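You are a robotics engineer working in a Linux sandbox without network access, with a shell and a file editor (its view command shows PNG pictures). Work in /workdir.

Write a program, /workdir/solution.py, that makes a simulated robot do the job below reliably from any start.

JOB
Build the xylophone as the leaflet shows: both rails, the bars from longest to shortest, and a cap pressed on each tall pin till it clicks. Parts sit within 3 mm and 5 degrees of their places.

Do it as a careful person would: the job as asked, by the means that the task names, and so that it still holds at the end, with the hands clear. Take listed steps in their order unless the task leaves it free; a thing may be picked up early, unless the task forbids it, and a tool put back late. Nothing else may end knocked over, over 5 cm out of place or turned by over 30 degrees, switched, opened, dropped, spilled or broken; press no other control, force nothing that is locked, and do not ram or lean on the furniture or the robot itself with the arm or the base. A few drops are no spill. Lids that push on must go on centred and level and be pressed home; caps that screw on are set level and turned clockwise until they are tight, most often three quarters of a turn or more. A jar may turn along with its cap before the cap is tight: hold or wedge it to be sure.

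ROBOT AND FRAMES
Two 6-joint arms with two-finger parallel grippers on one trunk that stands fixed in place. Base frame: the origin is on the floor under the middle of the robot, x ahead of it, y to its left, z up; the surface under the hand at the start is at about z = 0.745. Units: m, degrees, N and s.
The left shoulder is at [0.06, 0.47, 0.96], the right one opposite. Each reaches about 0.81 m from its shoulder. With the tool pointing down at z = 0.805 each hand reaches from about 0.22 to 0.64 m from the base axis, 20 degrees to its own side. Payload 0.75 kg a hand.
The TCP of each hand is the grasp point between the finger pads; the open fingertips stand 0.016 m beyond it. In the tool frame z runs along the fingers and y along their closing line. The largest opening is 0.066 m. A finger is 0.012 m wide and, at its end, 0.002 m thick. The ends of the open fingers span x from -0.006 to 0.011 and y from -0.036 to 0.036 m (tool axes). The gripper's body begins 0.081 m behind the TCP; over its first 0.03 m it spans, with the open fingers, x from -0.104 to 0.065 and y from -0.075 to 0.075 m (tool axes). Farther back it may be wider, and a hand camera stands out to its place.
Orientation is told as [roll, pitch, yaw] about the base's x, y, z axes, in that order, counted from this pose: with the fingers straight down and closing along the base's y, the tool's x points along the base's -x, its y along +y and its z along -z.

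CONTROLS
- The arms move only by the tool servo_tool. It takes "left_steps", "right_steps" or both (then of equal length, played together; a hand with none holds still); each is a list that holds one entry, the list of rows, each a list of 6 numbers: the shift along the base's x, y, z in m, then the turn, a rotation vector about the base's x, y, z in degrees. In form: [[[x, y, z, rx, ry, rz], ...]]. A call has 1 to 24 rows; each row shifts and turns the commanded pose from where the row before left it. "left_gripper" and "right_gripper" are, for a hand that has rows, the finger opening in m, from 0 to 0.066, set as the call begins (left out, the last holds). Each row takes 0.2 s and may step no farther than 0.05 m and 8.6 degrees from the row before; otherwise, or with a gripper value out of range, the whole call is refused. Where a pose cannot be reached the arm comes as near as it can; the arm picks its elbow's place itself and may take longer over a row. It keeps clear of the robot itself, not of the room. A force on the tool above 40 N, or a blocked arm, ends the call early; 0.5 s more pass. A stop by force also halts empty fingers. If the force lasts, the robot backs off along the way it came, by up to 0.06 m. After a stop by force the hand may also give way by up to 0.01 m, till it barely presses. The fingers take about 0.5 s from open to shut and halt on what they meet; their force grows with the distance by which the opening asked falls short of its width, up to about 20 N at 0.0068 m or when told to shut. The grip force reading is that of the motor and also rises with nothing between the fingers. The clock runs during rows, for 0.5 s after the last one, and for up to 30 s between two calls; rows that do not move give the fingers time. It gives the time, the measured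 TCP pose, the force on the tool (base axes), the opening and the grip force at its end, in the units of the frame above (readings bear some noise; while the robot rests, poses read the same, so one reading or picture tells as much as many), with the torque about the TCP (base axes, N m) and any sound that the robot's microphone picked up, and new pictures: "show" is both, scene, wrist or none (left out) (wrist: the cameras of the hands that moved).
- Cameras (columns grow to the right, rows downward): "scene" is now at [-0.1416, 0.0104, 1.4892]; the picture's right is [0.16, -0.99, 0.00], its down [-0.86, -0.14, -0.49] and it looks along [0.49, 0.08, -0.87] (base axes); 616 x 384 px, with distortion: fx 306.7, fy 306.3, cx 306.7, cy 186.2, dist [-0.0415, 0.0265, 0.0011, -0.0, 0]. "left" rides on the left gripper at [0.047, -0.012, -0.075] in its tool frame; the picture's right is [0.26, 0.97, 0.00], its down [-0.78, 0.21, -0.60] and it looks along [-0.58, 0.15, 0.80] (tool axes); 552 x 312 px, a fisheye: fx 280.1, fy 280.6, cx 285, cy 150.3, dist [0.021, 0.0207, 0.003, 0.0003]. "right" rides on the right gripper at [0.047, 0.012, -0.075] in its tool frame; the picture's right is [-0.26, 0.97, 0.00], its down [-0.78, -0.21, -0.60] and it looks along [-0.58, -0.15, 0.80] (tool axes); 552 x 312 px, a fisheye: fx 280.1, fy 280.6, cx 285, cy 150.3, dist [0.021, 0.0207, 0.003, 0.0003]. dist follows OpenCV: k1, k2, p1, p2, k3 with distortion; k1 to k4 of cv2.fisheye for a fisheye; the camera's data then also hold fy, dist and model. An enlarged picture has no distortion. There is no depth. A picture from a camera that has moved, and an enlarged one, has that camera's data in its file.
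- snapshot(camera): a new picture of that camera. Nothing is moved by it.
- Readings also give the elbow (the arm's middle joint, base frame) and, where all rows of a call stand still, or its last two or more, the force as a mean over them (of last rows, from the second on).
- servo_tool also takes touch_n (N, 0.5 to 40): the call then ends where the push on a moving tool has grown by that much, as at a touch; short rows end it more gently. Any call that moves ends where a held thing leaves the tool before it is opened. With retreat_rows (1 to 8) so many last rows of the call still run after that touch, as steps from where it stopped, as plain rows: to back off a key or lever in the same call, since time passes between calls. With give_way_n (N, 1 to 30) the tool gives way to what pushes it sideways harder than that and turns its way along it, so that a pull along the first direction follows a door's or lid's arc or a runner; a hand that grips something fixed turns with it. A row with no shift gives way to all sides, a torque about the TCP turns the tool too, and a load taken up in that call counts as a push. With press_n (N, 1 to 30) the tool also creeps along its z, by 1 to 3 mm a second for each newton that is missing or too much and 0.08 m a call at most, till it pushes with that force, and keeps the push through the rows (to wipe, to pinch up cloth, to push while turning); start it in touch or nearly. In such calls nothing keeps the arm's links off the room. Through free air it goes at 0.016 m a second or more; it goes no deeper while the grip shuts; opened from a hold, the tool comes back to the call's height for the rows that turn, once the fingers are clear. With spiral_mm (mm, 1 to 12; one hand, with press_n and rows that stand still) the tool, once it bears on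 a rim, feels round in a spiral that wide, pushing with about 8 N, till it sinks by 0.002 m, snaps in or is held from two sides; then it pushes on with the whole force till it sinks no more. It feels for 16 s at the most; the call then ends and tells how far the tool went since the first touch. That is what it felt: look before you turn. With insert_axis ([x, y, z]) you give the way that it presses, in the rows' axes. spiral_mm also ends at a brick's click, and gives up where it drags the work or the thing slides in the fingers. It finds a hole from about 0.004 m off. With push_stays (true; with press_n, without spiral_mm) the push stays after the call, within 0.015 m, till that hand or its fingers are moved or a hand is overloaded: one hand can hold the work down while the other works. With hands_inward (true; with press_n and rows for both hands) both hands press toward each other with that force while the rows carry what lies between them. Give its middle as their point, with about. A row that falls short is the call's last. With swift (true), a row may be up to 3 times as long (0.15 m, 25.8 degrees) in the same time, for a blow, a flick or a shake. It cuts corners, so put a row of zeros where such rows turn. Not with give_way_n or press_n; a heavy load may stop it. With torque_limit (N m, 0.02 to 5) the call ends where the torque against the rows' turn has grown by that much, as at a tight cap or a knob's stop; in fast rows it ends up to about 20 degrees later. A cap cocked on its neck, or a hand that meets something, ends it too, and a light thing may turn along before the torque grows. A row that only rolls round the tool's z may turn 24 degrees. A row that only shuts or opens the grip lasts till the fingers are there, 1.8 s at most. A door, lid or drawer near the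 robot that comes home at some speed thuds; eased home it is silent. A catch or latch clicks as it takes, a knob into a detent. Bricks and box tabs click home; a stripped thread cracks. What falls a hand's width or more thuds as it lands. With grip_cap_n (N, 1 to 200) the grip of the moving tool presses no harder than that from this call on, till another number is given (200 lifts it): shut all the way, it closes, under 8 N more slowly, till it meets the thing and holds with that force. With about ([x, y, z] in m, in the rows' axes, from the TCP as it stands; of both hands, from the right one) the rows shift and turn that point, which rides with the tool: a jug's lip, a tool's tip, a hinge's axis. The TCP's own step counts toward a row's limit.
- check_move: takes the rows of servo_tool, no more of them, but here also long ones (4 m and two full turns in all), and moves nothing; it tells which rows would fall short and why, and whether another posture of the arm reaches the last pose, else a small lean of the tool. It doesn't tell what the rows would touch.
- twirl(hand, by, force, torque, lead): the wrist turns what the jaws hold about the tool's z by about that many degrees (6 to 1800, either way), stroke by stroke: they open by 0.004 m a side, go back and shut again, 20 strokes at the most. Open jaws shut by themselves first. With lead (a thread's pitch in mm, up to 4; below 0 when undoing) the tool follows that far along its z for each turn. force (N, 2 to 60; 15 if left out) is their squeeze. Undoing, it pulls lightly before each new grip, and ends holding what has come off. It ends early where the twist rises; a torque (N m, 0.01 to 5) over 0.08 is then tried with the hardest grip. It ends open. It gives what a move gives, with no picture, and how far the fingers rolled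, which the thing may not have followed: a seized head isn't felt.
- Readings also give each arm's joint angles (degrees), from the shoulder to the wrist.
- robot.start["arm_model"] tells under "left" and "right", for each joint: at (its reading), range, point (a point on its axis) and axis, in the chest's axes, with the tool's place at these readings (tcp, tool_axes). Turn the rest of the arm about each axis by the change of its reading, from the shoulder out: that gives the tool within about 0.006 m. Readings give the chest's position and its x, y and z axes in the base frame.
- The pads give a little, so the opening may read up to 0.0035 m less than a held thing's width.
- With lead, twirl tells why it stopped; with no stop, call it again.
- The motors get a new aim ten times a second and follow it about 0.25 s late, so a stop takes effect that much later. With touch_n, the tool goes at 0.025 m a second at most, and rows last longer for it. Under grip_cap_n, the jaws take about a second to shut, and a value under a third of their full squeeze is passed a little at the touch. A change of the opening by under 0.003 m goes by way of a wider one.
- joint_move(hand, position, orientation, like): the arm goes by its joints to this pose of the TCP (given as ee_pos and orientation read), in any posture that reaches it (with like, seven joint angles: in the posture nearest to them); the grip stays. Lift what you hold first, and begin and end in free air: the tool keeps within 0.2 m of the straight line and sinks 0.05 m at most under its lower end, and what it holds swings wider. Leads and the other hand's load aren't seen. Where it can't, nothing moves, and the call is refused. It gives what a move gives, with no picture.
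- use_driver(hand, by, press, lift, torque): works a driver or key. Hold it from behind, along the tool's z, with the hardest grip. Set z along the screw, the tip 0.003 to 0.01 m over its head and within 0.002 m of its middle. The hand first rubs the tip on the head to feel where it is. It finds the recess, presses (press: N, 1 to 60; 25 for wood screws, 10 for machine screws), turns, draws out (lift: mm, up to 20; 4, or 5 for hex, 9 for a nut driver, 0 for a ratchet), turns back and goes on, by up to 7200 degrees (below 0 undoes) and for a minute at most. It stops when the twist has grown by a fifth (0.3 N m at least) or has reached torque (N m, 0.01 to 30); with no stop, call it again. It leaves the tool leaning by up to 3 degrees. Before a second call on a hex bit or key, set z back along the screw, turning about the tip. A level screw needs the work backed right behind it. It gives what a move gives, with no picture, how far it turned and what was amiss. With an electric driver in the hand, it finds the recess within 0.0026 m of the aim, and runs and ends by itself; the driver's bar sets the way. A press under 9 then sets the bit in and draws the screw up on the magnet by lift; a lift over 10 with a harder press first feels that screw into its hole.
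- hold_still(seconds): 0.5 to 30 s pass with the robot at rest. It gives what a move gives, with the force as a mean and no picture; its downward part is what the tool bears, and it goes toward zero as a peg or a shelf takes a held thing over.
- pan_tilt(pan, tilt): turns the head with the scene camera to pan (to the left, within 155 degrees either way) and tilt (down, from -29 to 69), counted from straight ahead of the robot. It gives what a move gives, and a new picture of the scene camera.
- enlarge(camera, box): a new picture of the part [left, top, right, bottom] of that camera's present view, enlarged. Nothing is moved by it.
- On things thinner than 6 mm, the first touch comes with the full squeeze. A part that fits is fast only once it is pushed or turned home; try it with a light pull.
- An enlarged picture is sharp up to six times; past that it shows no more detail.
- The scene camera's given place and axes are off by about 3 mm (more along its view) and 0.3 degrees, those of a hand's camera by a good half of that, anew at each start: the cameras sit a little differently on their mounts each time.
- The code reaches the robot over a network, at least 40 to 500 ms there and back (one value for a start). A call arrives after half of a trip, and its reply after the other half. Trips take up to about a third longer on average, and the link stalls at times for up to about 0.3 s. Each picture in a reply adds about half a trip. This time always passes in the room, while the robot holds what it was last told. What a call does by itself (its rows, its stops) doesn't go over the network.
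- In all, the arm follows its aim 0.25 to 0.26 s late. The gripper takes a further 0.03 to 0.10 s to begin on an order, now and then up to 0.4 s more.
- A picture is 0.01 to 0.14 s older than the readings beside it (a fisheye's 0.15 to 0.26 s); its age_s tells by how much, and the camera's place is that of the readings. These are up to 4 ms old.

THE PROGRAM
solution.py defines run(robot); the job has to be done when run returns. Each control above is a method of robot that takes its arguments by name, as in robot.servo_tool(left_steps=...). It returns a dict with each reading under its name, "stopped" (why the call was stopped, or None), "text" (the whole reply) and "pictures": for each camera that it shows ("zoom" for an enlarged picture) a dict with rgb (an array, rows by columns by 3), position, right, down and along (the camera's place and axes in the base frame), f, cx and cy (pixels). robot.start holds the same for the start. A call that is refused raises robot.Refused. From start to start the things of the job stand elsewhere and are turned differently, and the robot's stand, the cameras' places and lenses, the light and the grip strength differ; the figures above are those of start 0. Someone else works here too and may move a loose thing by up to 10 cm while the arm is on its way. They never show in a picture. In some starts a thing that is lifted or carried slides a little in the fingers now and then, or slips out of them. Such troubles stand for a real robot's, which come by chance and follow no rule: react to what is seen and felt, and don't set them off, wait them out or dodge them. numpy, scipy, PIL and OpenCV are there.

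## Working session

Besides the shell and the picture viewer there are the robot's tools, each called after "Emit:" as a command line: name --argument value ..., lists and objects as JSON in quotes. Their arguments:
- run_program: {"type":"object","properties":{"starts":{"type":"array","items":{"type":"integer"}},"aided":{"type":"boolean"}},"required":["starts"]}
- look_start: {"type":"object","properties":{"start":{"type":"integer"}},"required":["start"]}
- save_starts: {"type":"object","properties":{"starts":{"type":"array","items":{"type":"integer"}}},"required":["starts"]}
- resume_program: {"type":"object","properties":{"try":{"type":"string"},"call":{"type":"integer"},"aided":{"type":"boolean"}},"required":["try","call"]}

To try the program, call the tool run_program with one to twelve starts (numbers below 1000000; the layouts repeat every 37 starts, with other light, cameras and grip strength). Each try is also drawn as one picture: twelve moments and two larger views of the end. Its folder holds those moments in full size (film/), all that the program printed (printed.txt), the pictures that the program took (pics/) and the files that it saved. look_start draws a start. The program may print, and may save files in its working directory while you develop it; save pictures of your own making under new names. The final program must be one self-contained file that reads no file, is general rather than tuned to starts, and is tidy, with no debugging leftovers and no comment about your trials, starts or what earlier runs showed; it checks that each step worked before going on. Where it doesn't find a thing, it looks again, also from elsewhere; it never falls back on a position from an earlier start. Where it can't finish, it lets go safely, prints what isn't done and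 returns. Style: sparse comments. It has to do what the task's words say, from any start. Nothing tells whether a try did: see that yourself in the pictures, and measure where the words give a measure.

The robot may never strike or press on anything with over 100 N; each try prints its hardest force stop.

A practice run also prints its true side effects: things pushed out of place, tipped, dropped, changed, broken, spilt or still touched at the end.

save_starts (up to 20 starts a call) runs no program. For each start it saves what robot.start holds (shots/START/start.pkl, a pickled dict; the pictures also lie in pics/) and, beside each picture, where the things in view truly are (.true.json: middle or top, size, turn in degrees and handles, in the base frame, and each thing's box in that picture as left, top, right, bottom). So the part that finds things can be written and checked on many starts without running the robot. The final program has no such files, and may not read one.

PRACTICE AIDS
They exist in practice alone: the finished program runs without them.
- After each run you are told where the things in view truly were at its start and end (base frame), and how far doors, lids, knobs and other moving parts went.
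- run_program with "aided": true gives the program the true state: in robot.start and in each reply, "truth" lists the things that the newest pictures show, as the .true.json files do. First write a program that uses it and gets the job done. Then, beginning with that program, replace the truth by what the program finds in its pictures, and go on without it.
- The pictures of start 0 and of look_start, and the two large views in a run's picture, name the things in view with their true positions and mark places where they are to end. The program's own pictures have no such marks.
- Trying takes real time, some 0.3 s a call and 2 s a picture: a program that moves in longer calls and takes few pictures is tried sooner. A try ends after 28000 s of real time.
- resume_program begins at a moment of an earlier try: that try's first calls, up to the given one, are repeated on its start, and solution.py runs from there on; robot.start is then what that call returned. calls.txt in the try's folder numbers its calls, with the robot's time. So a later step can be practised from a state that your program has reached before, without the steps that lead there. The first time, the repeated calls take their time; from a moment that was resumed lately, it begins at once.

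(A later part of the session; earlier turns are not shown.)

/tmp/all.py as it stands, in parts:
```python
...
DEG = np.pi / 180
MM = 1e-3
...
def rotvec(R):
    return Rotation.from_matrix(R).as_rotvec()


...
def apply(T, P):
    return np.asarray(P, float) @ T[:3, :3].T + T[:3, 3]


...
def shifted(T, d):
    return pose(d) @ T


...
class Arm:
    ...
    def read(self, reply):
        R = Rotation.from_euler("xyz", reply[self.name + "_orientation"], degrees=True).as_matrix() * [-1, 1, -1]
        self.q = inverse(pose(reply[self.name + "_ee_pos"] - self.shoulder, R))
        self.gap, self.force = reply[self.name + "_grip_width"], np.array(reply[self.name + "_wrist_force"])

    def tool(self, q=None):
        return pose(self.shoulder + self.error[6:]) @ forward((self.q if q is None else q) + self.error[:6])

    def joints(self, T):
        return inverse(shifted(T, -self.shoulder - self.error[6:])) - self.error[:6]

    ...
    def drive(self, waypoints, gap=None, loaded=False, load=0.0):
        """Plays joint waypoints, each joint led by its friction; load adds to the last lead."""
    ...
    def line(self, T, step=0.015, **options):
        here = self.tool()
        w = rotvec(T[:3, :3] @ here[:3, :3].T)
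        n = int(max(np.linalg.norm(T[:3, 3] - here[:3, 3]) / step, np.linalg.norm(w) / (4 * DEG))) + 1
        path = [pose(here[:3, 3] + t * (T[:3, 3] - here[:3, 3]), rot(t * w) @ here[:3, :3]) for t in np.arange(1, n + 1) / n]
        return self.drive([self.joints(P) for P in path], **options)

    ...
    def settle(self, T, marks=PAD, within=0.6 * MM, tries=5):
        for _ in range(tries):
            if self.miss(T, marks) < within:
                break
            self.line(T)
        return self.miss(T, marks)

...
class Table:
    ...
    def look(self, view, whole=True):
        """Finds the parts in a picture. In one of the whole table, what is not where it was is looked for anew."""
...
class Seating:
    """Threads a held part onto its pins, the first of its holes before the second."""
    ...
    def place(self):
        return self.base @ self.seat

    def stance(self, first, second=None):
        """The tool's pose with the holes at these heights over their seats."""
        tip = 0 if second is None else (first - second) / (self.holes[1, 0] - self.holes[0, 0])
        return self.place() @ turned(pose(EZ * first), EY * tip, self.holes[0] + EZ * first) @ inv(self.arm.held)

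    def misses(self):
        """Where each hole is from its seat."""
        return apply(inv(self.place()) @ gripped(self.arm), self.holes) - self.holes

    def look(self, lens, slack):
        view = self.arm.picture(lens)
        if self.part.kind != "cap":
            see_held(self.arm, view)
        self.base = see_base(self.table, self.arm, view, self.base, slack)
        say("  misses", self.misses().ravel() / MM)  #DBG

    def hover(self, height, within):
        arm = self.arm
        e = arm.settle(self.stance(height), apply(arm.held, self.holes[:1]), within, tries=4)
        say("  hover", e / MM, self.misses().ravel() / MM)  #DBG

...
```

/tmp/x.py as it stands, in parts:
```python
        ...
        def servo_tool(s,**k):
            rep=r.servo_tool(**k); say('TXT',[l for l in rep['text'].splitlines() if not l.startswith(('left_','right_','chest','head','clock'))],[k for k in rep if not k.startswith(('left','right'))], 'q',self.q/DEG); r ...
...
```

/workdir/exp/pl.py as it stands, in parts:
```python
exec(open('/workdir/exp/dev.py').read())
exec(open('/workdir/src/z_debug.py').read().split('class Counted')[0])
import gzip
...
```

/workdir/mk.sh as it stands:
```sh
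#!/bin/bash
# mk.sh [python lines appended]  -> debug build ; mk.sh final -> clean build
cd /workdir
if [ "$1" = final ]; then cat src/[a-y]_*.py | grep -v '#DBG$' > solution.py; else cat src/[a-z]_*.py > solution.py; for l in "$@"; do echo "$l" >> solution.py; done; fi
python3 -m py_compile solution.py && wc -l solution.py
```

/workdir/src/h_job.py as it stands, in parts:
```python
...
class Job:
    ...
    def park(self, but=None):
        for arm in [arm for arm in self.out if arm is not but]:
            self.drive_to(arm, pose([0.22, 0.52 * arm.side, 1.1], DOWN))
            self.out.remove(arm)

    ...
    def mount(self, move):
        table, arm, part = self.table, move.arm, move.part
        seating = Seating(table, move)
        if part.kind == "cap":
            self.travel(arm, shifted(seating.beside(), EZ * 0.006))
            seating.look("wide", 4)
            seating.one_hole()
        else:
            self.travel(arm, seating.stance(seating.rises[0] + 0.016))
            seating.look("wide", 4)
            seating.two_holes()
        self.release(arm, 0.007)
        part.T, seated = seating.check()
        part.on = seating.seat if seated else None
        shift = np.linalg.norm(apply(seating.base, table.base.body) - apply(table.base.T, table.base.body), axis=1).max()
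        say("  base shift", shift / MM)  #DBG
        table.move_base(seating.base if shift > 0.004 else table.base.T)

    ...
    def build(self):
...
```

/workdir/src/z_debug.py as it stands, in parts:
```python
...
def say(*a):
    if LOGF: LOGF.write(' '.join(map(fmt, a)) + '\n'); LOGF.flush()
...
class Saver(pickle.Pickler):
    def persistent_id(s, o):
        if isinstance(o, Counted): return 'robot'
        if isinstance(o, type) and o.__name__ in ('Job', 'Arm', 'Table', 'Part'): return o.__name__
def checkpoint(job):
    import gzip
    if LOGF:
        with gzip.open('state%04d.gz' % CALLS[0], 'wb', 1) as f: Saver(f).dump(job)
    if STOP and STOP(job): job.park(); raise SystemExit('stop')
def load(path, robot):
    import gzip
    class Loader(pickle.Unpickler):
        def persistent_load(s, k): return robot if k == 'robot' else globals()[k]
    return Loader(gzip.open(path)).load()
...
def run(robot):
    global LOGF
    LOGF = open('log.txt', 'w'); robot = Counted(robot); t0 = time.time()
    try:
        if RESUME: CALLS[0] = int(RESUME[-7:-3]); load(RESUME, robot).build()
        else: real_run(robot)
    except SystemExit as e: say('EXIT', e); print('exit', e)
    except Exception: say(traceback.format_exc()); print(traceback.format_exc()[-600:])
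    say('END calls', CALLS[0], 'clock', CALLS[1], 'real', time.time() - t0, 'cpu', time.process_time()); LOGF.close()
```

```bash
cd /workdir; awk '/MOVE bar 6/,/TROUBLE the next/' runs/023_start9/log.txt | cut -c1-160 | grep -v '  pic' | head -120
```

```text
MOVE bar 6 right from 0.414,-0.408,0.745 t0 to seat u0 z9 l30 c0 gap38 call324 t620
travel right 24 [-1.1 -0.2 0.3 -0.4 0.3 -0.2]
orient 0.80 135 [0.8 -0.7 -1.0 2.5 -0.1 -0.6] True
sight bar 6 0.97 107 0.35 hol:1.00 red:0.97 [0.5 -0.5 0.7 1.4 0.1 0.5]
  at grip 0.98 [-0.7 -0.2 -0.7 0.0 -0.1 0.1]
  gripped 24.80 [-0.2 -0.3 -0.6 -0.1 -0.1 0.1]
held 0.85 112 0.34 hol:0.81 red:0.86 [0.3 0.2 0.7 0.6 0.1 -0.3] gap 24.80
travel right 30 [-1.9 0.4 0.6 -0.1 -0.0 -0.2]
held 0.87 75 0.33 hol:0.67 red:0.95 [-0.0 0.1 -0.7 0.1 -0.3 -0.1] gap 24.80
base 0.66 107 0.52 bra:0.81 gre:0.92 hol:1.00 map:0.00 wal:1.00 woo:0.77 [-0.0 -0.5 1.1 0.0 -0.0 -0.6] sd [0.5 0.6 1.2 0.3]
  misses [1.4 0.9 35.4 1.4 1.3 35.9]
  hover 0.82 [0.6 0.2 25.1 0.6 0.5 25.0]
held 0.83 109 0.44 hol:0.66 red:0.88 [-0.1 -0.0 0.3 0.7 -0.1 -0.0] gap 24.80
base 0.55 119 0.72 bra:0.84 gre:0.76 hol:1.00 map:0.00 wal:0.00 woo:0.58 [-0.2 0.1 0.7 -0.0 -0.1 0.0] sd [0.4 0.4 0.8 0.2]
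  misses [0.6 0.1 24.1 0.6 0.4 24.1]
  hover 1.95 [-1.0 -1.0 19.8 -1.0 -1.1 19.6]
  thread [2.8 2.7 12.5 2.8 2.6 13.8]
  stir 0.00 [3.4 2.4 11.9 3.4 2.7 13.3]
  stir 1.20 [4.0 3.0 12.0 4.0 2.9 13.4]
  stir 2.00 [3.7 2.8 11.9 3.7 2.9 13.4]
  stir 3.00 [2.5 4.1 11.8 2.4 4.4 13.4]
held 0.84 110 0.49 hol:0.69 red:0.89 [0.0 -0.0 0.3 0.6 7.4 -0.1] gap 24.80
base 0.51 110 0.77 bra:0.75 gre:0.60 hol:0.95 map:0.00 wal:0.00 woo:0.87 [-0.4 0.0 0.4 -0.0 -0.1 0.1] sd [0.4 0.4 0.9 0.2]
  misses [1.9 4.1 16.8 1.4 4.5 8.3]
  sway 2.50 [4.2 0.9 12.4 4.2 0.8 11.4]
  thread [5.5 2.4 11.1 5.5 2.8 12.7]
  stir 0.00 [5.5 2.4 11.0 5.5 2.8 12.8]
  stir 1.20 [4.3 2.4 11.6 4.3 2.4 13.0]
  stir 2.00 [2.8 2.0 11.8 2.8 1.9 13.1]
  stir 3.00 [2.4 2.5 11.8 2.4 2.6 13.2]
held 0.85 105 0.48 hol:0.61 red:0.93 [0.1 0.0 0.3 0.4 7.4 -0.5] gap 24.80
base 0.54 109 0.59 bra:0.74 gre:0.67 hol:1.00 map:0.02 wal:0.00 woo:0.85 [0.1 0.1 -0.2 0.0 -0.1 0.2] sd [0.5 0.4 0.8 0.2]
  misses [1.6 2.8 17.3 1.1 2.3 8.6]
  sway 4.00 [2.9 1.0 10.9 2.9 1.2 10.0]
  thread [3.5 1.2 9.5 3.5 1.1 10.2]
  stir 0.00 [3.1 0.8 7.5 3.1 0.9 8.5]
  stir 1.20 [2.3 0.8 7.6 2.3 0.7 8.3]
  stir 2.00 [2.2 0.4 7.4 2.2 0.1 8.2]
  stir 3.00 [2.1 0.3 7.4 2.1 0.1 8.2]
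held 0.91 95 0.46 hol:0.81 red:0.96 [0.8 -0.0 0.5 0.1 13.1 -0.9] gap 24.80
base 0.47 82 0.69 bra:0.76 gre:0.62 hol:0.82 map:0.05 wal:0.00 woo:0.50 [0.1 0.4 -0.9 0.0 -0.0 -0.0] sd [0.6 0.4 0.8 0.3]
  misses [1.8 0.4 17.5 -0.1 -0.7 0.9]
  hover 0.31 [-0.1 -0.2 24.5 -0.1 -0.1 24.4]
held 0.93 96 0.49 hol:0.84 red:0.97 [0.1 0.0 -0.1 0.0 0.2 -0.0] gap 24.80
base 0.77 115 0.50 bra:0.86 gre:0.91 hol:1.00 map:0.50 wal:0.00 woo:0.00 [-0.5 -0.1 0.3 -0.0 -0.0 -0.0] sd [0.6 0.4 0.7 0.2]
  misses [0.5 -0.0 24.3 0.5 -0.0 23.9]
  hover 0.61 [0.4 -0.1 21.7 0.4 -0.5 21.6]
  thread [1.1 0.1 3.9 1.1 -0.2 4.7]
  stir 0.00 [1.5 0.3 3.7 1.5 0.4 4.6]
  stir 1.20 [1.6 0.6 3.8 1.6 0.4 4.4]
  stir 2.00 [1.7 0.6 3.7 1.7 0.5 4.2]
  stir 3.00 [1.7 -0.5 3.7 1.7 -0.5 4.2]
held 0.81 84 0.45 hol:0.45 red:0.96 [0.5 0.0 -0.1 0.1 0.1 -0.0] gap 24.80
base 0.77 121 0.57 bra:0.94 gre:0.92 hol:1.00 map:0.37 wal:0.00 woo:1.00 [0.9 -0.2 -0.3 -0.0 -0.0 0.1] sd [0.4 0.4 0.4 0.2]
  misses [1.3 -0.2 4.0 1.3 -0.3 4.3]
  thread [1.8 1.0 3.7 1.8 0.7 4.5]
  stir 0.00 [2.2 0.6 3.6 2.2 0.9 4.6]
  stir 1.20 [1.3 -0.2 3.9 1.3 0.1 4.7]
  stir 2.00 [2.1 -0.3 3.8 2.1 -0.0 4.7]
  stir 3.00 [0.4 -0.6 3.5 0.4 -0.7 3.9]
held 0.79 82 0.34 hol:0.48 red:0.92 [-1.2 -0.0 0.3 -0.2 -0.4 -0.0] gap 24.80
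base 0.78 121 0.57 bra:0.91 gre:0.92 hol:1.00 map:0.42 wal:0.00 woo:1.00 [-0.1 0.0 -0.5 0.0 -0.0 -0.0] sd [0.3 0.4 0.4 0.2]
  misses [-0.6 -0.7 4.1 -0.6 -0.8 5.0]
  thread [0.7 -0.3 4.4 0.7 -0.1 5.1]
  stir 0.00 [1.1 0.1 4.2 1.1 -0.0 4.8]
  stir 1.20 [1.0 0.1 4.3 1.0 -0.3 4.8]
  stir 2.00 [0.5 -0.2 3.8 0.5 0.0 4.3]
  stir 3.00 [0.9 -0.1 3.9 0.9 0.1 4.3]
held 0.85 88 0.32 hol:0.58 red:0.96 [-0.3 -0.0 0.2 -0.4 -0.1 -0.0] gap 24.80
base 0.77 123 0.51 bra:1.00 gre:0.89 hol:1.00 map:0.41 wal:0.00 woo:1.00 [0.3 0.2 0.2 0.0 -0.0 0.0] sd [0.3 0.3 0.3 0.2]
  misses [0.3 -0.4 3.8 0.3 -0.2 4.4]
  thread [1.3 0.1 3.7 1.3 0.0 4.2]
  stir 0.00 [1.4 0.1 3.8 1.4 0.1 4.0]
  stir 1.20 [1.3 -0.0 3.7 1.3 -0.1 3.9]
  stir 2.00 [1.6 0.2 3.6 1.6 0.2 4.2]
  stir 3.00 [1.1 -0.1 3.6 1.1 -0.1 4.2]
held 0.87 90 0.35 hol:0.61 red:0.97 [-0.0 -0.0 0.1 -0.4 0.1 -0.0] gap 24.80
base 0.74 120 0.54 bra:0.97 gre:0.88 hol:1.00 map:0.35 wal:0.00 woo:1.00 [0.4 0.3 0.3 -0.0 -0.0 0.1] sd [0.3 0.3 0.4 0.2]
  misses [0.6 -0.4 3.4 0.6 -0.5 3.9]
  hover 0.78 [0.5 -0.6 24.4 0.5 -0.6 24.6]
held 0.92 95 0.42 hol:0.84 red:0.96 [0.9 0.0 -0.3 0.0 0.6 0.1] gap 24.80
base 0.78 118 0.55 bra:0.86 gre:0.90 hol:1.00 map:0.42 wal:0.20 woo:1.00 [-0.5 -0.1 -0.3 0.0 -0.0 -0.2] sd [0.4 0.4 0.6 0.2]
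  misses [1.9 -0.6 24.8 1.9 -0.3 24.2]
  hover 0.82 [-0.3 -0.7 21.7 -0.3 -0.9 21.8]
  thread [2.8 3.9 13.6 2.8 4.8 15.3]
  stir 0.00 [3.2 4.1 13.5 3.2 4.8 15.3]
  stir 1.20 [3.7 4.1 13.4 3.7 4.7 15.3]
  stir 2.00 [3.4 4.2 13.5 3.4 5.2 15.1]
  stir 3.00 [2.7 3.2 13.4 2.6 4.1 15.2]
held 0.99 90 0.50 hol:0.97 red:1.00 [0.0 0.0 0.3 -0.2 8.4 -0.3] gap 24.80
base 0.76 111 0.48 bra:0.96 gre:0.82 hol:1.00 map:0.42 wal:0.00 woo:1.00 [0.2 -0.1 -0.2 0.0 -0.0 0.0] sd [0.5 0.4 0.6 0.2]
  misses [1.6 3.4 19.4 1.0 4.0 10.0]
  hover 0.66 [-0.3 -0.6 24.4 -0.3 -0.3 24.5]
held 0.92 83 0.46 hol:0.78 red:1.00 [-0.1 -0.0 0.2 -0.1 0.1 -0.0] gap 24.80
base 0.83 110 0.49 bra:0.93 gre:0.88 hol:1.00 map:0.58 wal:0.00 woo:0.67 [-0.2 -0.1 0.2 -0.0 -0.0 -0.1] sd [0.5 0.4 0.6 0.3]
  misses [-0.2 -0.6 24.4 -0.2 -0.2 24.3]
  hover 0.18 [0.1 -0.1 22.6 0.1 0.6 22.0]
  thread [-0.0 0.8 12.9 -0.0 1.2 13.6]
  stir 0.00 [0.1 1.4 13.0 0.1 1.9 13.7]
  stir 1.20 [0.4 1.5 13.1 0.3 1.0 14.0]
  stir 2.00 [0.5 1.8 12.7 0.5 1.3 13.4]
  stir 3.00 [0.6 1.8 12.5 0.5 1.3 12.9]
held 0.99 90 0.43 hol:1.00 red:0.98 [0.1 -0.0 -0.1 -0.3 0.3 0.3] gap 24.80
base 0.82 112 0.56 bra:0.88 gre:0.91 hol:1.00 map:0.54 wal:0.00 woo:0.67 [-0.0 0.5 0.0 0.0 -0.0 0.0] sd [0.6 0.4 0.6 0.3]
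  misses [0.7 1.0 12.7 0.7 0.9 12.6]
   !! stopped in row 3 (right hand): the force on the tool passed its limit at 46 N (the readings are from after the stop); the commanded pose is now the measur
  sway 2.50 [-2.9 6.8 23.6 -3.2 7.8 30.1]
  thread [0.5 5.3 16.1 0.4 6.1 18.3]
  stir 0.00 [0.9 4.8 15.2 0.9 5.6 16.8]
  stir 1.20 [1.4 4.5 14.6 1.4 4.7 15.7]
  stir 2.00 [1.4 4.3 14.4 1.4 4.7 15.5]
  stir 3.00 [1.4 4.1 14.5 1.3 4.3 15.7]
held 0.95 76 0.36 hol:0.88 red:1.00 [-0.2 0.0 0.5 -0.2 7.4 -0.7] gap 24.80
base 0.79 107 0.60 bra:0.87 gre:0.85 hol:1.00 map:0.54 wal:0.00 woo:1.00 [-0.8 1.4 -0.8 0.1 -0.0 -0.1] sd [0.7 0.4 0.7 0.3]
  misses [1.3 3.1 20.7 0.8 2.5 11.9]
TROUBLE bar 6 does not go onto its pins
   !! stopped in row 6 (right hand): the force on the tool passed its limit at 40 N (the readings are from after the stop); the commanded pose is now the measur
travel right 32 [-2.2 -1.3 0.1 0.2 0.8 -0.1]
survey 10 loose; 8 caps ['bar 6']
TROUBLE the next part is not found or not in reach
```

```bash
cd /workdir
cat > exp/map1.py <<'E'
def slow_down(s, d, frm, to, step, preload=True, load=0.0):
    arm = s.arm
    hs = list(np.arange(frm - step, to, -step)) + [to]
    if preload: hs = [frm - 0.4 * MM] * 2 + hs
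    arm.drive([arm.joints(shifted(s.stance(h), d)) for h in hs], loaded=True, load=load)
def experiment(s):
    arm, top = s.arm, s.rises[0]
    rng = np.random.default_rng(1)
    lens = "wide" if s.part.kind == "rail" else "middle"
    s.hover(top + 5 * MM, 1.2 * MM); s.look(lens, 1.5)
    R = s.place()[:3, :3]
    def go(d):
        T = shifted(s.stance(top + 4 * MM), R @ d)
        arm.settle(T, apply(arm.held, s.holes[:1]), 0.6 * MM, tries=4)
        return s.misses()
    def up():
        for e in (6, 12, 20):
            if s.misses()[0, 2] < top + 3 * MM: arm.line(shifted(s.stance(top + e * MM), R @ (s.misses()[0] * [1, 1, 0])), step=4 * MM, loaded=True)
        arm.drive([arm.q])
    pts = [(0, 0)] + [(r * np.cos(a), r * np.sin(a)) for r, n, o in ((1.1, 6, 0), (2.2, 10, 0.3)) for a in np.arange(n) * 2 * np.pi / n + o]
    for k, p in enumerate(pts):
        d = np.r_[p, 0] * MM
        m0 = go(d)
        slow_down(s, R @ d, m0[0, 2], top - 6 * MM, 1 * MM)
        m1 = s.misses()
        say("TRIAL", d[:2] / MM, "hover", m0.ravel() / MM, "end", m1.ravel() / MM, arm.force)
        up()
        if k % 4 == 3: s.look(lens, 1.5)
    for k, p in enumerate([(2.5, 0), (0, 2.5), (-2.5, 0), (0, -2.5)]):
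        d = np.r_[p, 0] * MM
        m0 = go(d)
        slow_down(s, R @ d, m0[0, 2], top - 2 * MM, 1 * MM)
        m1 = s.misses(); t0 = CALLS[1]
        reply = arm.robot.servo_tool(**{arm.name + "_steps": [[[0.0] * 6] * 2]}, press_n=6, spiral_mm=5, insert_axis=[0, 0, -1])
        arm.read(reply)
        say("SPIRAL", d[:2] / MM, "before", m1.ravel() / MM, "end", s.misses().ravel() / MM, arm.force, CALLS[1] - t0, reply["stopped"], '|', reply["text"].splitlines()[0][:400])
        if k == 0: say(reply["text"])
        s.look(lens, 1.5)
        up(); s.look(lens, 1.5)
    raise SystemExit("done")
Seating.two_holes = experiment
E
./mk.sh "$(cat exp/map1.py)"
```

```text
1925 solution.py
```

Emit:
run_program --starts '[2,9,0]'

```text
start 2: the program ran to its end; ended at 322 s after 203 calls; force stops 0; side effects: xy back is still touched; picture: runs/024_start2/film.png
truly, at the start (base frame, m): xylophone base middle [0.542, -0.016, 0.772], turned -91.0 degrees; walnut pin rail middle [0.372, -0.014, 0.776], turned -91.0 degrees; maple pin rail middle [0.424, -0.045, 0.771], turned 84.0 degrees; longest padauk bar middle [0.605, 0.283, 0.762], turned -91.0 degrees; second padauk bar middle [0.491, 0.281, 0.762], turned -91.0 degrees; third padauk bar middle [0.548, 0.276, 0.762], turned -91.0 degrees; fourth padauk bar middle [0.422, 0.388, 0.762], turned 97.0 degrees; fifth padauk bar middle [0.579, -0.399, 0.762], turned -178.0 degrees; sixth padauk bar middle [0.426, -0.311, 0.762], turned -85.0 degrees; seventh padauk bar middle [0.676, -0.306, 0.758], turned -151.0 degrees; shortest padauk bar middle [0.382, -0.433, 0.758], turned -161.0 degrees; pin cap middle [0.311, 0.14, 0.763], turned 76.0 degrees; pin cap middle [0.359, 0.213,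 0.763], turned 140.0 degrees; pin cap middle [0.286, 0.284, 0.752], turned -163.0 degrees; pin cap middle [0.341, 0.343, 0.763], turned -95.0 degrees; pin cap middle [0.296, -0.352, 0.752], turned 90.0 degrees
truly, at the end (base frame, m): xylophone base middle [0.538, -0.02, 0.772], turned -92.0 degrees; walnut pin rail middle [0.372, -0.014, 0.776], turned -91.0 degrees; maple pin rail middle [0.578, -0.021, 0.804], turned 85.0 degrees; longest padauk bar middle [0.605, 0.283, 0.762], turned -91.0 degrees; second padauk bar middle [0.491, 0.281, 0.762], turned -91.0 degrees; third padauk bar middle [0.548, 0.276, 0.762], turned -91.0 degrees; fourth padauk bar middle [0.422, 0.389, 0.762], turned 97.0 degrees; fifth padauk bar middle [0.579, -0.399, 0.762], turned -178.0 degrees; sixth padauk bar middle [0.426, -0.311, 0.762], turned -85.0 degrees; seventh padauk bar middle [0.676, -0.306, 0.758], turned -151.0 degrees; shortest padauk bar middle [0.382, -0.433, 0.758], turned -161.0 degrees; pin cap middle [0.311, 0.14, 0.763], turned 76.0 degrees; pin cap middle [0.359, 0.213, 0.763], turned 140.0 degrees; pin cap middle [0.286, 0.284, 0.752], turned -163.0 degrees; pin cap middle [0.341, 0.343, 0.763], turned -95.0 degrees; pin cap middle [0.296, -0.352, 0.752], turned 90.0 degrees
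exit done

start 9: the program ran to its end; ended at 424 s after 216 calls; force stops 0; side effects: xy back is still touched; picture: runs/024_start9/film.png
truly, at the start (base frame, m): xylophone base middle [0.535, 0.03, 0.772], turned -90.0 degrees; walnut pin rail middle [0.325, 0.014, 0.776], turned 80.0 degrees; maple pin rail middle [0.418, 0.03, 0.771], turned -90.0 degrees; longest padauk bar middle [0.595, 0.33, 0.762], turned -90.0 degrees; second padauk bar middle [0.328, 0.398, 0.762], turned -88.0 degrees; third padauk bar middle [0.521, 0.371, 0.762], turned -79.0 degrees; fourth padauk bar middle [0.424, 0.319, 0.762], turned -90.0 degrees; fifth padauk bar middle [0.538, -0.255, 0.762], turned -90.0 degrees; sixth padauk bar middle [0.408, -0.402, 0.751], turned 174.0 degrees; seventh padauk bar middle [0.651, -0.278, 0.76], turned 134.0 degrees; shortest padauk bar middle [0.481, -0.244, 0.762], turned -90.0 degrees; pin cap middle [0.386, 0.138, 0.763], turned 2.0 degrees; pin cap middle [0.484, 0.24, 0.763], turned -4.0 degrees; pin cap middle [0.383, 0.412, 0.763], turned -20.0 degrees; pin cap middle [0.661, 0.287, 0.752], turned 61.0 degrees; pin cap middle [0.408, -0.345, 0.763], turned 62.0 degrees
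truly, at the end (base frame, m): xylophone base middle [0.527, 0.031, 0.772], turned -88.0 degrees; walnut pin rail middle [0.325, 0.014, 0.776], turned 80.0 degrees; maple pin rail middle [0.573, 0.033, 0.816], turned -91.0 degrees; longest padauk bar middle [0.595, 0.33, 0.762], turned -90.0 degrees; second padauk bar middle [0.328, 0.398, 0.762], turned -88.0 degrees; third padauk bar middle [0.521, 0.371, 0.762], turned -79.0 degrees; fourth padauk bar middle [0.424, 0.319, 0.762], turned -90.0 degrees; fifth padauk bar middle [0.538, -0.255, 0.762], turned -90.0 degrees; sixth padauk bar middle [0.408, -0.402, 0.751], turned 174.0 degrees; seventh padauk bar middle [0.652, -0.278, 0.76], turned 134.0 degrees; shortest padauk bar middle [0.481, -0.244, 0.762], turned -90.0 degrees; pin cap middle [0.386, 0.138, 0.763], turned 2.0 degrees; pin cap middle [0.484, 0.24, 0.763], turned -4.0 degrees; pin cap middle [0.383, 0.412, 0.763], turned -20.0 degrees; pin cap middle [0.661, 0.287, 0.752], turned 61.0 degrees; pin cap middle [0.515, -0.364, 0.763], turned 123.0 degrees
exit done

start 0: the program ran to its end; ended at 316 s after 202 calls; force stops 0; side effects: xy back is still touched; picture: runs/024_start0/film.png
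truly, at the start (base frame, m): xylophone base middle [0.535, -0.02, 0.772], turned -90.0 degrees; walnut pin rail middle [0.365, -0.02, 0.776], turned -90.0 degrees; maple pin rail middle [0.418, -0.02, 0.771], turned -90.0 degrees; longest padauk bar middle [0.62, 0.287, 0.762], turned 65.0 degrees; second padauk bar middle [0.481, 0.276, 0.762], turned -90.0 degrees; third padauk bar middle [0.538, 0.273, 0.762], turned -90.0 degrees; fourth padauk bar middle [0.424, 0.269, 0.762], turned -90.0 degrees; fifth padauk bar middle [0.573, -0.36, 0.762], turned 79.0 degrees; sixth padauk bar middle [0.393, -0.408, 0.762], turned -12.0 degrees; seventh padauk bar middle [0.667, -0.332, 0.758], turned 122.0 degrees; shortest padauk bar middle [0.481, -0.294, 0.762], turned -90.0 degrees; pin cap middle [0.36, 0.184, 0.763], turned -157.0 degrees; pin cap middle [0.306, 0.03, 0.763], turned 110.0 degrees; pin cap middle [0.319, 0.14, 0.763], turned 66.0 degrees; pin cap middle [0.421, 0.389, 0.752], turned -180.0 degrees; pin cap middle [0.326, -0.05, 0.763], turned -55.0 degrees
truly, at the end (base frame, m): xylophone base middle [0.532, -0.023, 0.772], turned -91.0 degrees; walnut pin rail middle [0.365, -0.02, 0.776], turned -90.0 degrees; maple pin rail middle [0.571, -0.022, 0.811], turned -93.0 degrees; longest padauk bar middle [0.62, 0.287, 0.762], turned 65.0 degrees; second padauk bar middle [0.481, 0.276, 0.762], turned -90.0 degrees; third padauk bar middle [0.538, 0.273, 0.762], turned -90.0 degrees; fourth padauk bar middle [0.424, 0.269, 0.762], turned -90.0 degrees; fifth padauk bar middle [0.573, -0.36, 0.762], turned 79.0 degrees; sixth padauk bar middle [0.393, -0.408, 0.762], turned -11.0 degrees; seventh padauk bar middle [0.667, -0.332, 0.758],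 turned 122.0 degrees; shortest padauk bar middle [0.481, -0.294, 0.762], turned -90.0 degrees; pin cap middle [0.36, 0.184, 0.763], turned -157.0 degrees; pin cap middle [0.306, 0.03, 0.763], turned 110.0 degrees; pin cap middle [0.319, 0.14, 0.763], turned 67.0 degrees; pin cap middle [0.421, 0.389, 0.752], turned -180.0 degrees; pin cap middle [0.326, -0.05, 0.763], turned -55.0 degrees
exit done
```

```bash
cd /workdir; for s in 2 9 0; do echo == $s; grep -E 'TRIAL|SPIRAL|misses|^base' runs/024_start$s/log.txt | sed -e 's/^base.*\(\[.*\]\) sd.*/   B \1/' -e 's/TRIAL //' | cut -c1-330; done; grep -A22 -m1 SPIRAL runs/024_start0/log.txt | cut -c1-500 | head -8
```

```text
== 2
   B [-1.0 -0.6 -1.2 -0.1 -0.0 -0.3]
  misses [-0.4 -1.6 31.9 -0.4 -1.9 31.8]
   B [0.2 -0.1 0.6 -0.0 0.0 -0.0]
  misses [0.9 -0.1 21.1 0.9 0.7 20.5]
[0.0 0.0] hover [-0.1 -0.4 18.1 -0.1 0.1 19.6] end [-0.5 0.9 9.9 -0.5 1.3 10.6] [-7.6 -4.4 2.7]
[1.1 0.0] hover [2.3 2.0 14.7 2.3 3.6 15.8] end [2.1 -1.3 13.8 2.1 -0.5 16.2] [1.0 0.6 3.9]
[0.6 1.0] hover [-0.5 2.1 14.3 -0.5 3.5 14.9] end [0.1 1.7 10.7 0.1 1.4 11.0] [1.2 -0.2 3.5]
[-0.5 1.0] hover [-1.6 2.5 16.2 -1.6 1.5 15.2] end [-1.1 -0.2 12.5 -1.1 1.8 12.7] [-17.0 -8.0 4.4]
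   B [-2.3 0.2 0.1 -0.1 0.0 -0.2]
  misses [-1.6 -5.0 21.5 -2.2 -0.9 4.2]
[-1.1 0.0] hover [-0.9 -0.2 17.7 -0.9 0.5 18.9] end [-1.4 -0.6 14.2 -1.4 -0.4 14.5] [2.2 -0.4 2.5]
[-0.6 -1.0] hover [-0.4 -0.4 17.9 -0.4 -0.1 17.7] end [0.7 -1.2 13.6 0.7 -1.4 15.7] [3.7 1.1 3.8]
[0.6 -1.0] hover [-0.4 1.3 16.4 -0.4 2.4 15.4] end [2.7 -1.6 13.9 2.7 0.5 15.5] [1.8 -0.3 4.9]
[2.1 0.7] hover [2.9 -1.3 19.8 2.9 -1.0 20.5] end [2.1 -0.1 13.8 2.1 -1.4 15.4] [-5.0 -2.8 6.4]
   B [-0.7 -0.6 0.4 -0.1 0.0 -0.4]
  misses [2.3 0.2 17.2 2.3 -1.9 15.6]
[1.3 1.8] hover [1.6 0.6 21.4 1.6 0.7 21.2] end [3.2 1.1 13.5 3.2 1.4 15.0] [6.3 1.5 5.5]
[0.0 2.2] hover [-0.4 2.3 15.0 -0.4 2.4 14.7] end [0.4 2.0 13.2 0.4 1.6 14.2] [-5.1 -3.8 5.6]
[-1.3 1.8] hover [-1.5 1.9 17.5 -1.5 2.1 18.1] end [-0.7 1.2 12.2 -0.7 0.8 12.3] [-8.0 -4.0 3.8]
[-2.1 0.7] hover [-3.1 0.5 18.3 -3.1 -0.4 17.5] end [-1.9 -0.4 13.8 -1.9 -1.0 14.8] [-2.9 -1.8 2.8]
   B [-0.0 -0.1 0.1 -0.0 0.0 -0.0]
  misses [-2.1 -0.7 21.2 -2.1 -1.6 20.2]
[-2.1 -0.7] hover [-3.4 -0.5 15.4 -3.4 -0.5 14.8] end [-0.8 -2.8 13.4 -0.8 -3.3 14.7] [-12.3 -5.7 3.3]
[-1.3 -1.8] hover [-1.5 -1.5 18.5 -1.5 -1.0 18.4] end [0.0 -2.2 13.4 -0.0 -1.4 15.1] [-3.0 -0.2 2.7]
[-0.0 -2.2] hover [0.4 -2.2 17.4 0.4 -2.1 16.9] end [1.0 -3.6 13.5 1.0 -3.9 15.1] [-14.2 -5.9 5.0]
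[1.3 -1.8] hover [1.4 -2.0 18.8 1.4 -1.2 19.1] end [2.3 -2.3 13.3 2.3 -2.5 14.5] [1.4 0.3 4.7]
   B [0.0 -0.2 -0.1 -0.0 -0.0 -0.0]
  misses [2.2 2.4 21.7 2.2 2.5 18.9]
[2.1 -0.7] hover [1.8 -2.0 18.9 1.8 -2.4 19.1] end [3.1 -1.0 13.4 3.0 1.1 16.1] [-12.3 -5.7 4.0]
SPIRAL [2.5 0.0] before [3.9 -1.4 14.4 3.9 -1.9 16.4] end [-2.4 1.6 -3.0 -2.7 4.2 10.3] [-4.3 -1.9 0.5] 16.60 stopped in row 2 (right hand): it sank and bears again, or is held from two sides; the commanded pose is now the measured one | clock: 271.0
   B [-1.1 -1.4 -0.0 -0.1 -0.0 -0.0]
  misses [-1.5 0.8 -0.0 -1.5 1.1 0.1]
   B [1.8 -0.6 -0.3 -0.1 -0.0 -0.2]
  misses [-1.4 -3.6 28.2 -1.4 -5.1 26.0]
SPIRAL [0.0 2.5] before [0.4 3.5 13.6 0.4 3.7 14.0] end [0.1 1.9 0.0 0.1 2.6 1.3] [-4.2 -1.8 1.6] 3.20 stopped in row 2 (right hand): it sank and bears again, or is held from two sides; the commanded pose is now the measured one | clock: 283.1
   B [-1.6 0.2 0.2 0.1 0.0 0.2]
  misses [-0.1 0.3 0.2 -0.1 0.4 0.2]
   B [0.3 -0.5 0.0 -0.0 -0.0 0.1]
  misses [0.7 -1.8 24.4 0.7 -2.7 24.3]
SPIRAL [-2.5 0.0] before [-1.7 -0.3 13.4 -1.7 0.6 15.4] end [0.8 -0.3 -2.7 0.3 2.3 13.3] [-4.9 -3.8 1.5] 5.40 stopped in row 2 (right hand): it sank and bears again, or is held from two sides; the commanded pose is now the measured one | clock: 297.2
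   B [0.1 0.6 -0.3 0.0 0.0 0.0]
  misses [-0.6 -0.3 0.2 -0.6 0.7 0.3]
   B [-0.3 -0.5 0.2 -0.1 0.0 -0.1]
  misses [-0.4 2.1 21.2 -1.1 0.8 3.6]
SPIRAL [0.0 -2.5] before [0.8 -3.4 14.8 0.8 -1.9 15.0] end [-1.5 2.8 -2.0 -1.7 -0.2 7.2] [-4.9 -1.7 1.0] 12.10 stopped in row 2 (right hand): it sank and bears again, or is held from two sides; the commanded pose is now the measured one | clock: 318.2
   B [-1.4 -0.3 -0.0 -0.0 0.0 -0.2]
  misses [-1.3 1.0 -0.2 -1.3 0.4 0.7]
   B [-1.0 -0.3 0.5 -0.0 0.0 -0.2]
  misses [-1.0 2.6 22.0 -1.5 0.5 7.4]
== 9
   B [0.6 0.0 0.4 -0.0 0.0 -0.1]
  misses [-0.0 -1.8 29.5 -0.0 -2.9 30.5]
   B [0.0 -0.0 -0.2 -0.0 -0.0 -0.1]
  misses [-0.2 -0.3 19.0 -0.2 -1.4 18.5]
[0.0 0.0] hover [0.6 -0.0 20.5 0.6 1.7 21.0] end [0.2 -0.3 8.3 0.2 -1.5 7.8] [2.9 -1.8 2.0]
[1.1 0.0] hover [0.3 1.1 19.4 0.3 0.7 19.3] end [0.3 1.0 13.0 0.3 2.3 14.0] [-10.9 8.3 10.7]
[0.6 1.0] hover [0.6 0.2 17.6 0.6 0.4 17.2] end [0.5 1.8 13.1 0.5 0.6 13.1] [-1.9 3.1 6.6]
[-0.5 1.0] hover [1.0 0.2 18.9 1.0 -0.1 20.2] end [0.4 0.3 12.7 0.4 -0.3 15.3] [-17.8 7.0 7.2]
   B [-1.6 0.1 0.1 0.1 0.0 0.2]
  misses [-0.4 -1.3 23.7 -1.1 -1.7 5.7]
[-1.1 0.0] hover [-1.6 -0.1 17.5 -1.6 -1.8 18.3] end [-1.9 1.4 14.2 -1.9 3.5 15.2] [-13.6 6.0 4.6]
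[-0.6 -1.0] hover [0.6 0.3 21.6 0.6 1.1 22.6] end [-0.6 -0.5 9.7 -0.6 -1.0 9.8] [-3.2 0.3 2.4]
[0.6 -1.0] hover [-0.0 -1.8 16.2 -0.1 -2.2 14.9] end [-0.3 -0.9 10.0 -0.3 -1.1 9.7] [0.7 -0.2 2.0]
[2.1 0.7] hover [6.1 -1.2 18.0 6.1 -2.6 18.0] end [6.5 -0.1 14.1 6.5 -1.8 15.5] [4.4 -2.2 7.2]
   B [-0.1 -0.2 -0.0 -0.0 0.0 0.3]
  misses [10.1 -8.2 22.3 10.1 -10.0 17.1]
[1.3 1.8] hover [1.3 3.1 18.2 1.3 4.2 18.2] end [1.8 4.8 14.3 1.8 6.2 15.7] [1.5 0.0 4.9]
[0.0 2.2] hover [0.1 3.8 18.5 0.1 4.7 18.8] end [0.7 2.8 14.2 0.7 3.4 16.4] [-1.5 1.5 8.4]
[-1.3 1.8] hover [-2.0 1.5 15.1 -2.0 1.7 14.6] end [-0.4 1.5 14.3 -0.4 0.1 15.6] [4.4 -0.6 5.6]
[-2.1 0.7] hover [-2.1 1.7 20.5 -2.1 0.1 20.8] end [0.5 3.8 14.4 0.5 3.6 16.2] [-0.7 0.8 4.1]
   B [-0.5 0.1 0.3 -0.0 0.0 -0.0]
  misses [1.3 7.1 22.8 1.3 9.1 20.3]
[-2.1 -0.7] hover [-2.5 1.6 19.3 -2.5 1.4 19.3] end [-1.5 -2.0 9.9 -1.5 -2.0 11.3] [-10.9 3.8 2.3]
[-1.3 -1.8] hover [-1.3 -1.9 18.0 -1.3 -1.8 18.1] end [-1.3 1.0 16.6 -1.4 0.8 19.4] [-2.0 -0.1 4.0]
[-0.0 -2.2] hover [1.4 -1.7 22.8 1.4 -2.4 23.8] end [-0.7 -2.4 13.4 -0.7 -2.6 14.8] [-15.9 7.0 9.2]
[1.3 -1.8] hover [1.1 -2.2 17.2 1.1 -2.5 16.0] end [2.3 -0.2 14.1 2.3 -1.6 15.6] [-6.7 3.0 6.6]
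   B [-1.8 0.5 -0.1 0.1 0.0 0.2]
  misses [3.3 1.2 17.4 3.3 0.3 14.7]
[2.1 -0.7] hover [0.5 -2.1 14.3 0.5 -0.3 14.3] end [1.4 -0.1 15.3 1.4 -0.1 15.8] [-5.8 1.9 2.4]
SPIRAL [2.5 0.0] before [3.5 2.0 14.3 3.5 1.4 15.6] end [5.8 -0.8 12.3 5.7 -4.8 18.8] [-15.7 6.1 9.9] 17.70 None | clock: 345.9
   B [-0.0 0.4 -0.1 -0.0 -0.0 0.1]
  misses [5.6 -1.0 14.1 5.6 -3.2 14.0]
   B [-0.1 0.3 0.1 0.0 0.0 -0.0]
  misses [-18.5 11.6 18.9 -18.6 14.3 13.6]
SPIRAL [0.0 2.5] before [3.0 3.5 17.1 3.0 1.7 19.8] end [-3.8 9.7 -1.0 -4.0 3.3 3.9] [1.6 -0.2 -0.3] 10.10 stopped in row 2 (left hand): it sank and bears again, or is held from two sides; the commanded pose is now the measured one | clock: 370.4
   B [-1.5 -0.5 1.7 0.0 0.1 0.2]
  misses [-4.4 10.0 -1.5 -4.4 10.7 -1.4]
   B [-0.8 0.1 -0.1 0.1 0.0 -0.1]
  misses [-3.3 13.6 29.3 -3.4 9.3 22.9]
SPIRAL [-2.5 0.0] before [-4.3 -0.7 12.7 -4.3 -0.4 12.0] end [-6.0 8.7 -0.3 -6.4 6.7 14.2] [5.9 -2.1 -0.5] 14.30 stopped in row 2 (left hand): it sank and bears again, or is held from two sides; the commanded pose is now the measured one | clock: 397.6
   B [-0.8 0.4 -0.5 0.2 -0.0 0.2]
  misses [-5.5 10.1 1.1 -5.9 2.9 13.9]
   B [-0.7 -0.2 -0.2 0.0 0.0 0.1]
  misses [-10.7 11.9 23.3 -10.7 11.1 22.5]
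SPIRAL [0.0 -2.5] before [1.4 -1.4 13.3 1.4 -0.7 14.3] end [-1.4 -5.7 1.0 -1.6 -3.7 10.2] [2.8 -2.6 1.0] 10.20 stopped in row 2 (left hand): it sank and bears again, or is held from two sides; the commanded pose is now the measured one | clock: 419.6
   B [-1.1 0.2 -0.1 0.1 0.0 0.1]
  misses [-1.3 -4.0 0.8 -1.7 -7.3 14.7]
   B [-0.5 -0.5 0.1 -0.0 0.0 0.2]
  misses [-2.6 2.1 25.5 -2.6 2.9 27.0]
== 0
   B [-1.0 0.0 0.1 0.0 0.0 -0.0]
  misses [-2.2 0.1 27.2 -2.2 -2.2 26.5]
   B [0.4 -0.3 0.2 -0.0 -0.0 -0.1]
  misses [0.8 -0.5 19.5 0.8 -0.8 19.2]
[0.0 0.0] hover [-0.1 0.2 16.0 -0.1 -0.3 15.6] end [-0.0 -0.0 12.6 -0.0 0.3 13.7] [-5.5 -3.1 2.0]
[1.1 0.0] hover [2.8 -1.2 17.0 2.8 -2.9 18.5] end [1.1 -3.0 13.5 1.1 -3.6 15.0] [0.0 0.2 2.5]
[0.6 1.0] hover [0.0 1.3 19.9 0.0 2.3 20.0] end [0.5 -1.2 13.2 0.5 -0.4 13.6] [-3.6 -2.1 2.6]
[-0.5 1.0] hover [-0.2 1.0 18.2 -0.2 0.7 17.9] end [-0.1 0.4 12.4 -0.1 0.8 14.0] [-4.6 -1.2 2.9]
   B [0.2 0.2 0.8 0.1 0.0 0.1]
  misses [1.0 -0.1 22.4 1.0 -0.9 22.5]
[-1.1 0.0] hover [-0.5 0.4 17.9 -0.5 1.4 17.9] end [0.3 -0.6 12.2 0.3 -0.3 13.7] [-1.3 -0.4 6.1]
[-0.6 -1.0] hover [-0.7 0.5 16.0 -0.7 1.5 15.6] end [0.4 -2.1 12.7 0.4 -2.8 13.8] [-6.0 -3.4 4.2]
[0.6 -1.0] hover [0.4 -1.2 17.8 0.4 -0.8 17.4] end [1.7 -1.4 12.7 1.7 -0.6 14.1] [-0.5 0.6 2.8]
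[2.1 0.7] hover [2.1 0.1 17.7 2.1 0.0 17.4] end [3.9 0.1 12.3 3.9 0.9 14.2] [-6.5 -2.2 3.7]
   B [-0.1 0.0 -0.0 0.0 0.0 0.1]
  misses [6.2 1.9 19.3 6.1 3.3 18.1]
[1.3 1.8] hover [1.8 0.2 21.8 1.8 0.2 22.2] end [3.1 0.8 12.5 3.1 1.7 13.9] [3.5 0.9 5.7]
[0.0 2.2] hover [-0.5 2.1 16.1 -0.5 0.8 16.4] end [0.0 1.1 12.1 -0.0 -0.0 13.4] [1.1 -0.3 4.7]
[-1.3 1.8] hover [-1.4 1.2 18.6 -1.4 1.6 17.7] end [-1.7 1.0 8.8 -1.7 0.1 9.3] [-0.8 -0.1 2.6]
[-2.1 0.7] hover [-1.9 2.0 16.3 -1.9 1.4 16.1] end [-1.6 0.6 12.0 -1.6 0.6 13.4] [2.4 1.1 2.4]
   B [-1.7 -0.1 -0.1 -0.1 0.0 -0.2]
  misses [-1.3 0.4 23.0 -1.8 -0.0 8.0]
[-2.1 -0.7] hover [-2.6 0.0 19.1 -2.6 3.0 18.3] end [-0.8 -1.7 12.3 -0.8 -2.4 13.7] [-1.2 0.3 4.1]
[-1.3 -1.8] hover [-1.7 -2.1 18.4 -1.7 -1.8 18.4] end [-0.1 -1.7 11.8 -0.1 -1.3 13.6] [-2.3 -1.1 7.5]
[-0.0 -2.2] hover [0.5 -0.8 17.6 0.5 -0.2 16.3] end [2.3 -3.5 13.1 2.3 -3.5 15.0] [0.7 0.8 2.6]
[1.3 -1.8] hover [1.3 -2.3 18.6 1.3 -1.5 18.6] end [1.8 -3.7 13.5 1.8 -4.1 15.0] [2.5 1.9 2.8]
   B [1.3 -0.3 -0.2 0.0 -0.0 -0.1]
  misses [1.8 -2.2 20.4 1.7 -1.9 18.5]
[2.1 -0.7] hover [2.0 -0.6 17.5 2.0 -0.3 17.6] end [3.0 -1.9 12.8 3.0 -2.2 14.8] [-9.4 -4.5 3.6]
SPIRAL [2.5 0.0] before [3.5 0.2 13.5 3.5 -0.3 14.5] end [-4.2 4.0 -2.0 -4.2 3.2 2.9] [-2.2 -0.6 0.9] 11.30 stopped in row 2 (right hand): it sank and bears again, or is held from two sides; the commanded pose is now the measured one | clock: 257.6
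   B [-2.5 0.1 -0.1 -0.1 0.0 -0.2]
  misses [-4.3 1.4 -0.9 -4.3 0.5 0.0]
   B [-0.2 -0.0 0.4 0.0 0.0 -0.1]
  misses [-4.0 0.3 24.1 -4.4 1.0 10.8]
SPIRAL [0.0 2.5] before [-0.4 1.8 13.3 -0.4 -0.0 13.6] end [-3.2 1.8 -2.2 -3.3 -4.3 -0.3] [-2.1 0.3 0.2] 12.40 stopped in row 2 (right hand): it sank and bears again, or is held from two sides; the commanded pose is now the measured one | clock: 278.8
   B [-0.2 0.1 -0.5 0.0 -0.0 -0.1]
  misses [-3.5 0.9 -0.6 -3.5 -0.2 -0.4]
   B [0.2 -0.0 0.1 -0.0 -0.0 -0.2]
  misses [-3.0 -0.2 23.1 -3.0 -1.4 17.0]
SPIRAL [-2.5 0.0] before [-2.0 -0.5 13.5 -2.0 -1.3 13.8] end [-3.9 1.1 2.0 -4.0 -2.7 6.6] [-3.2 0.0 1.5] 6.60 stopped in row 2 (right hand): it sank and bears again, or is held from two sides; the commanded pose is now the measured one | clock: 294.3
   B [-0.5 0.0 -0.2 0.0 0.0 0.1]
  misses [-3.7 1.0 1.3 -4.1 -4.2 13.7]
   B [0.2 -0.1 0.3 0.0 0.0 -0.0]
  misses [-4.7 -2.3 23.7 -4.7 -2.9 24.2]
SPIRAL [0.0 -2.5] before [-0.5 -1.9 13.1 -0.5 -2.0 13.5] end [-3.7 0.6 -0.9 -4.6 0.3 19.4] [-3.6 -1.2 0.7] 10.30 stopped in row 2 (right hand): it sank and bears again, or is held from two sides; the commanded pose is now the measured one | clock: 313.5
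   B [-0.4 0.0 -0.4 0.0 -0.0 -0.1]
  misses [-4.1 0.9 1.4 -4.4 -3.4 13.7]
   B [-0.4 -0.0 0.4 0.0 0.0 0.0]
  misses [-2.7 2.0 21.3 -2.7 4.6 21.7]
SPIRAL [2.5 0.0] before [3.5 0.2 13.5 3.5 -0.3 14.5] end [-4.2 4.0 -2.0 -4.2 3.2 2.9] [-2.2 -0.6 0.9] 11.30 stopped in row 2 (right hand): it sank and bears again, or is held from two sides; the commanded pose is now the measured one | clock: 257.6
clock: 257.6
left_ee_pos: [0.2165, 0.5197, 1.0977]
left_orientation: [0.1, 0.1, 0.0]
left_wrist_force: [0.0, 0.2, 0.2]
left_mean force: [0.09, 0.0, 0.04]
left_ft_torque: [0.01, 0.01, 0.01]
left_grip_width: 0.0657
```

```bash
cd /workdir; python3 - <<'E'
import re
p='src/z_debug.py'; s=open(p).read()
s=s.replace("('Job', 'Arm', 'Table', 'Part')","('Job', 'Arm', 'Table', 'Part', 'Move')")
s=s.replace("def checkpoint(job):\n    import gzip\n","def checkpoint(job, move=None):\n    import gzip\n    job.pending = move\n")
s=s.replace("    if STOP and STOP(job): job.park()","    job.pending = None\n    if move is None and STOP and STOP(job): job.park()")
s=s.replace("if RESUME: CALLS[0] = int(RESUME[-7:-3]); load(RESUME, robot).build()","""if RESUME:
            CALLS[0] = int(RESUME[-7:-3]); job = load(RESUME, robot)
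            if getattr(job, 'pending', None):
                first, move = job.step, job.pending
                def once(): del job.step; job.mount(move)
                job.step = once; job.pending = None
                globals()['SKIP'] = True
            job.build()""")
s=s.replace("    job.pending = move\n","    if globals().pop('SKIP', False): return\n    job.pending = move\n")
open(p,'w').write(s)
p='src/h_job.py'; s=open(p).read()
s=s.replace("""        seating = Seating(table, move)
        if part.kind == "cap":""","""        checkpoint(self, move)  #DBG
        seating = Seating(table, move)
        if part.kind == "cap":""")
open(p,'w').write(s)
E
cat > exp/rep1.py <<'E'
def experiment(s):
    arm, top = s.arm, s.rises[0]
    s.hover(top + 24 * MM, 1.2 * MM)
    cmd = np.zeros(3); T0 = arm.tool(); q0 = arm.q
    say("q", arm.q / DEG)
    def raw(tag, rows):
        nonlocal cmd
        rows = np.array(rows, float); cmd = cmd + rows.sum(0)
        reply = arm.robot.servo_tool(**{arm.name + "_steps": [[[float(v) * MM for v in r] + [0.0] * 3 for r in rows]]}); arm.read(reply)
        T = arm.tool()
        say("RAW", tag, "cmd", cmd, "tcp", (T[:3, 3] - T0[:3, 3]) / MM, "rot", rotvec(T[:3, :3] @ T0[:3, :3].T) / DEG * 10, "dq", (arm.q - q0) / DEG * 10, arm.force)
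    def cycle(tag, d):
        raw(tag, [[-5, -5, 15]] * 2 + [[0, 0, 0]] * 2 + [np.add([10 / 3, 10 / 3, -22 / 3], np.divide(d, 3))] * 3 + [[0, 0, -4]] * 2)
    for k in range(5): cycle("same", [0, 0, 0])
    for k in range(4): cycle("x", [0.5, 0, 0])
    for k in range(4): cycle("y", [0, 0.5, 0])
    for k in range(4): raw("z2", [[0, 0, -2]])
    for k in range(8): raw("z.5", [[0, 0, -0.5]])
    for k in range(3): raw("wait", [[0, 0, 0]] * 5)
    raw("up", [[0, 0, 6]] * 2); cycle("same", [0, 0, 0]); cycle("same", [0, 0, 0])
    for k in range(14): raw("y.5", [[0, 0.5, 0]])
    for k in range(14): raw("x.5", [[-0.5, 0, 0]])
    raise SystemExit("done")
Seating.two_holes = experiment
E
./mk.sh "$(cat exp/rep1.py)"
```

```text
1919 solution.py
```

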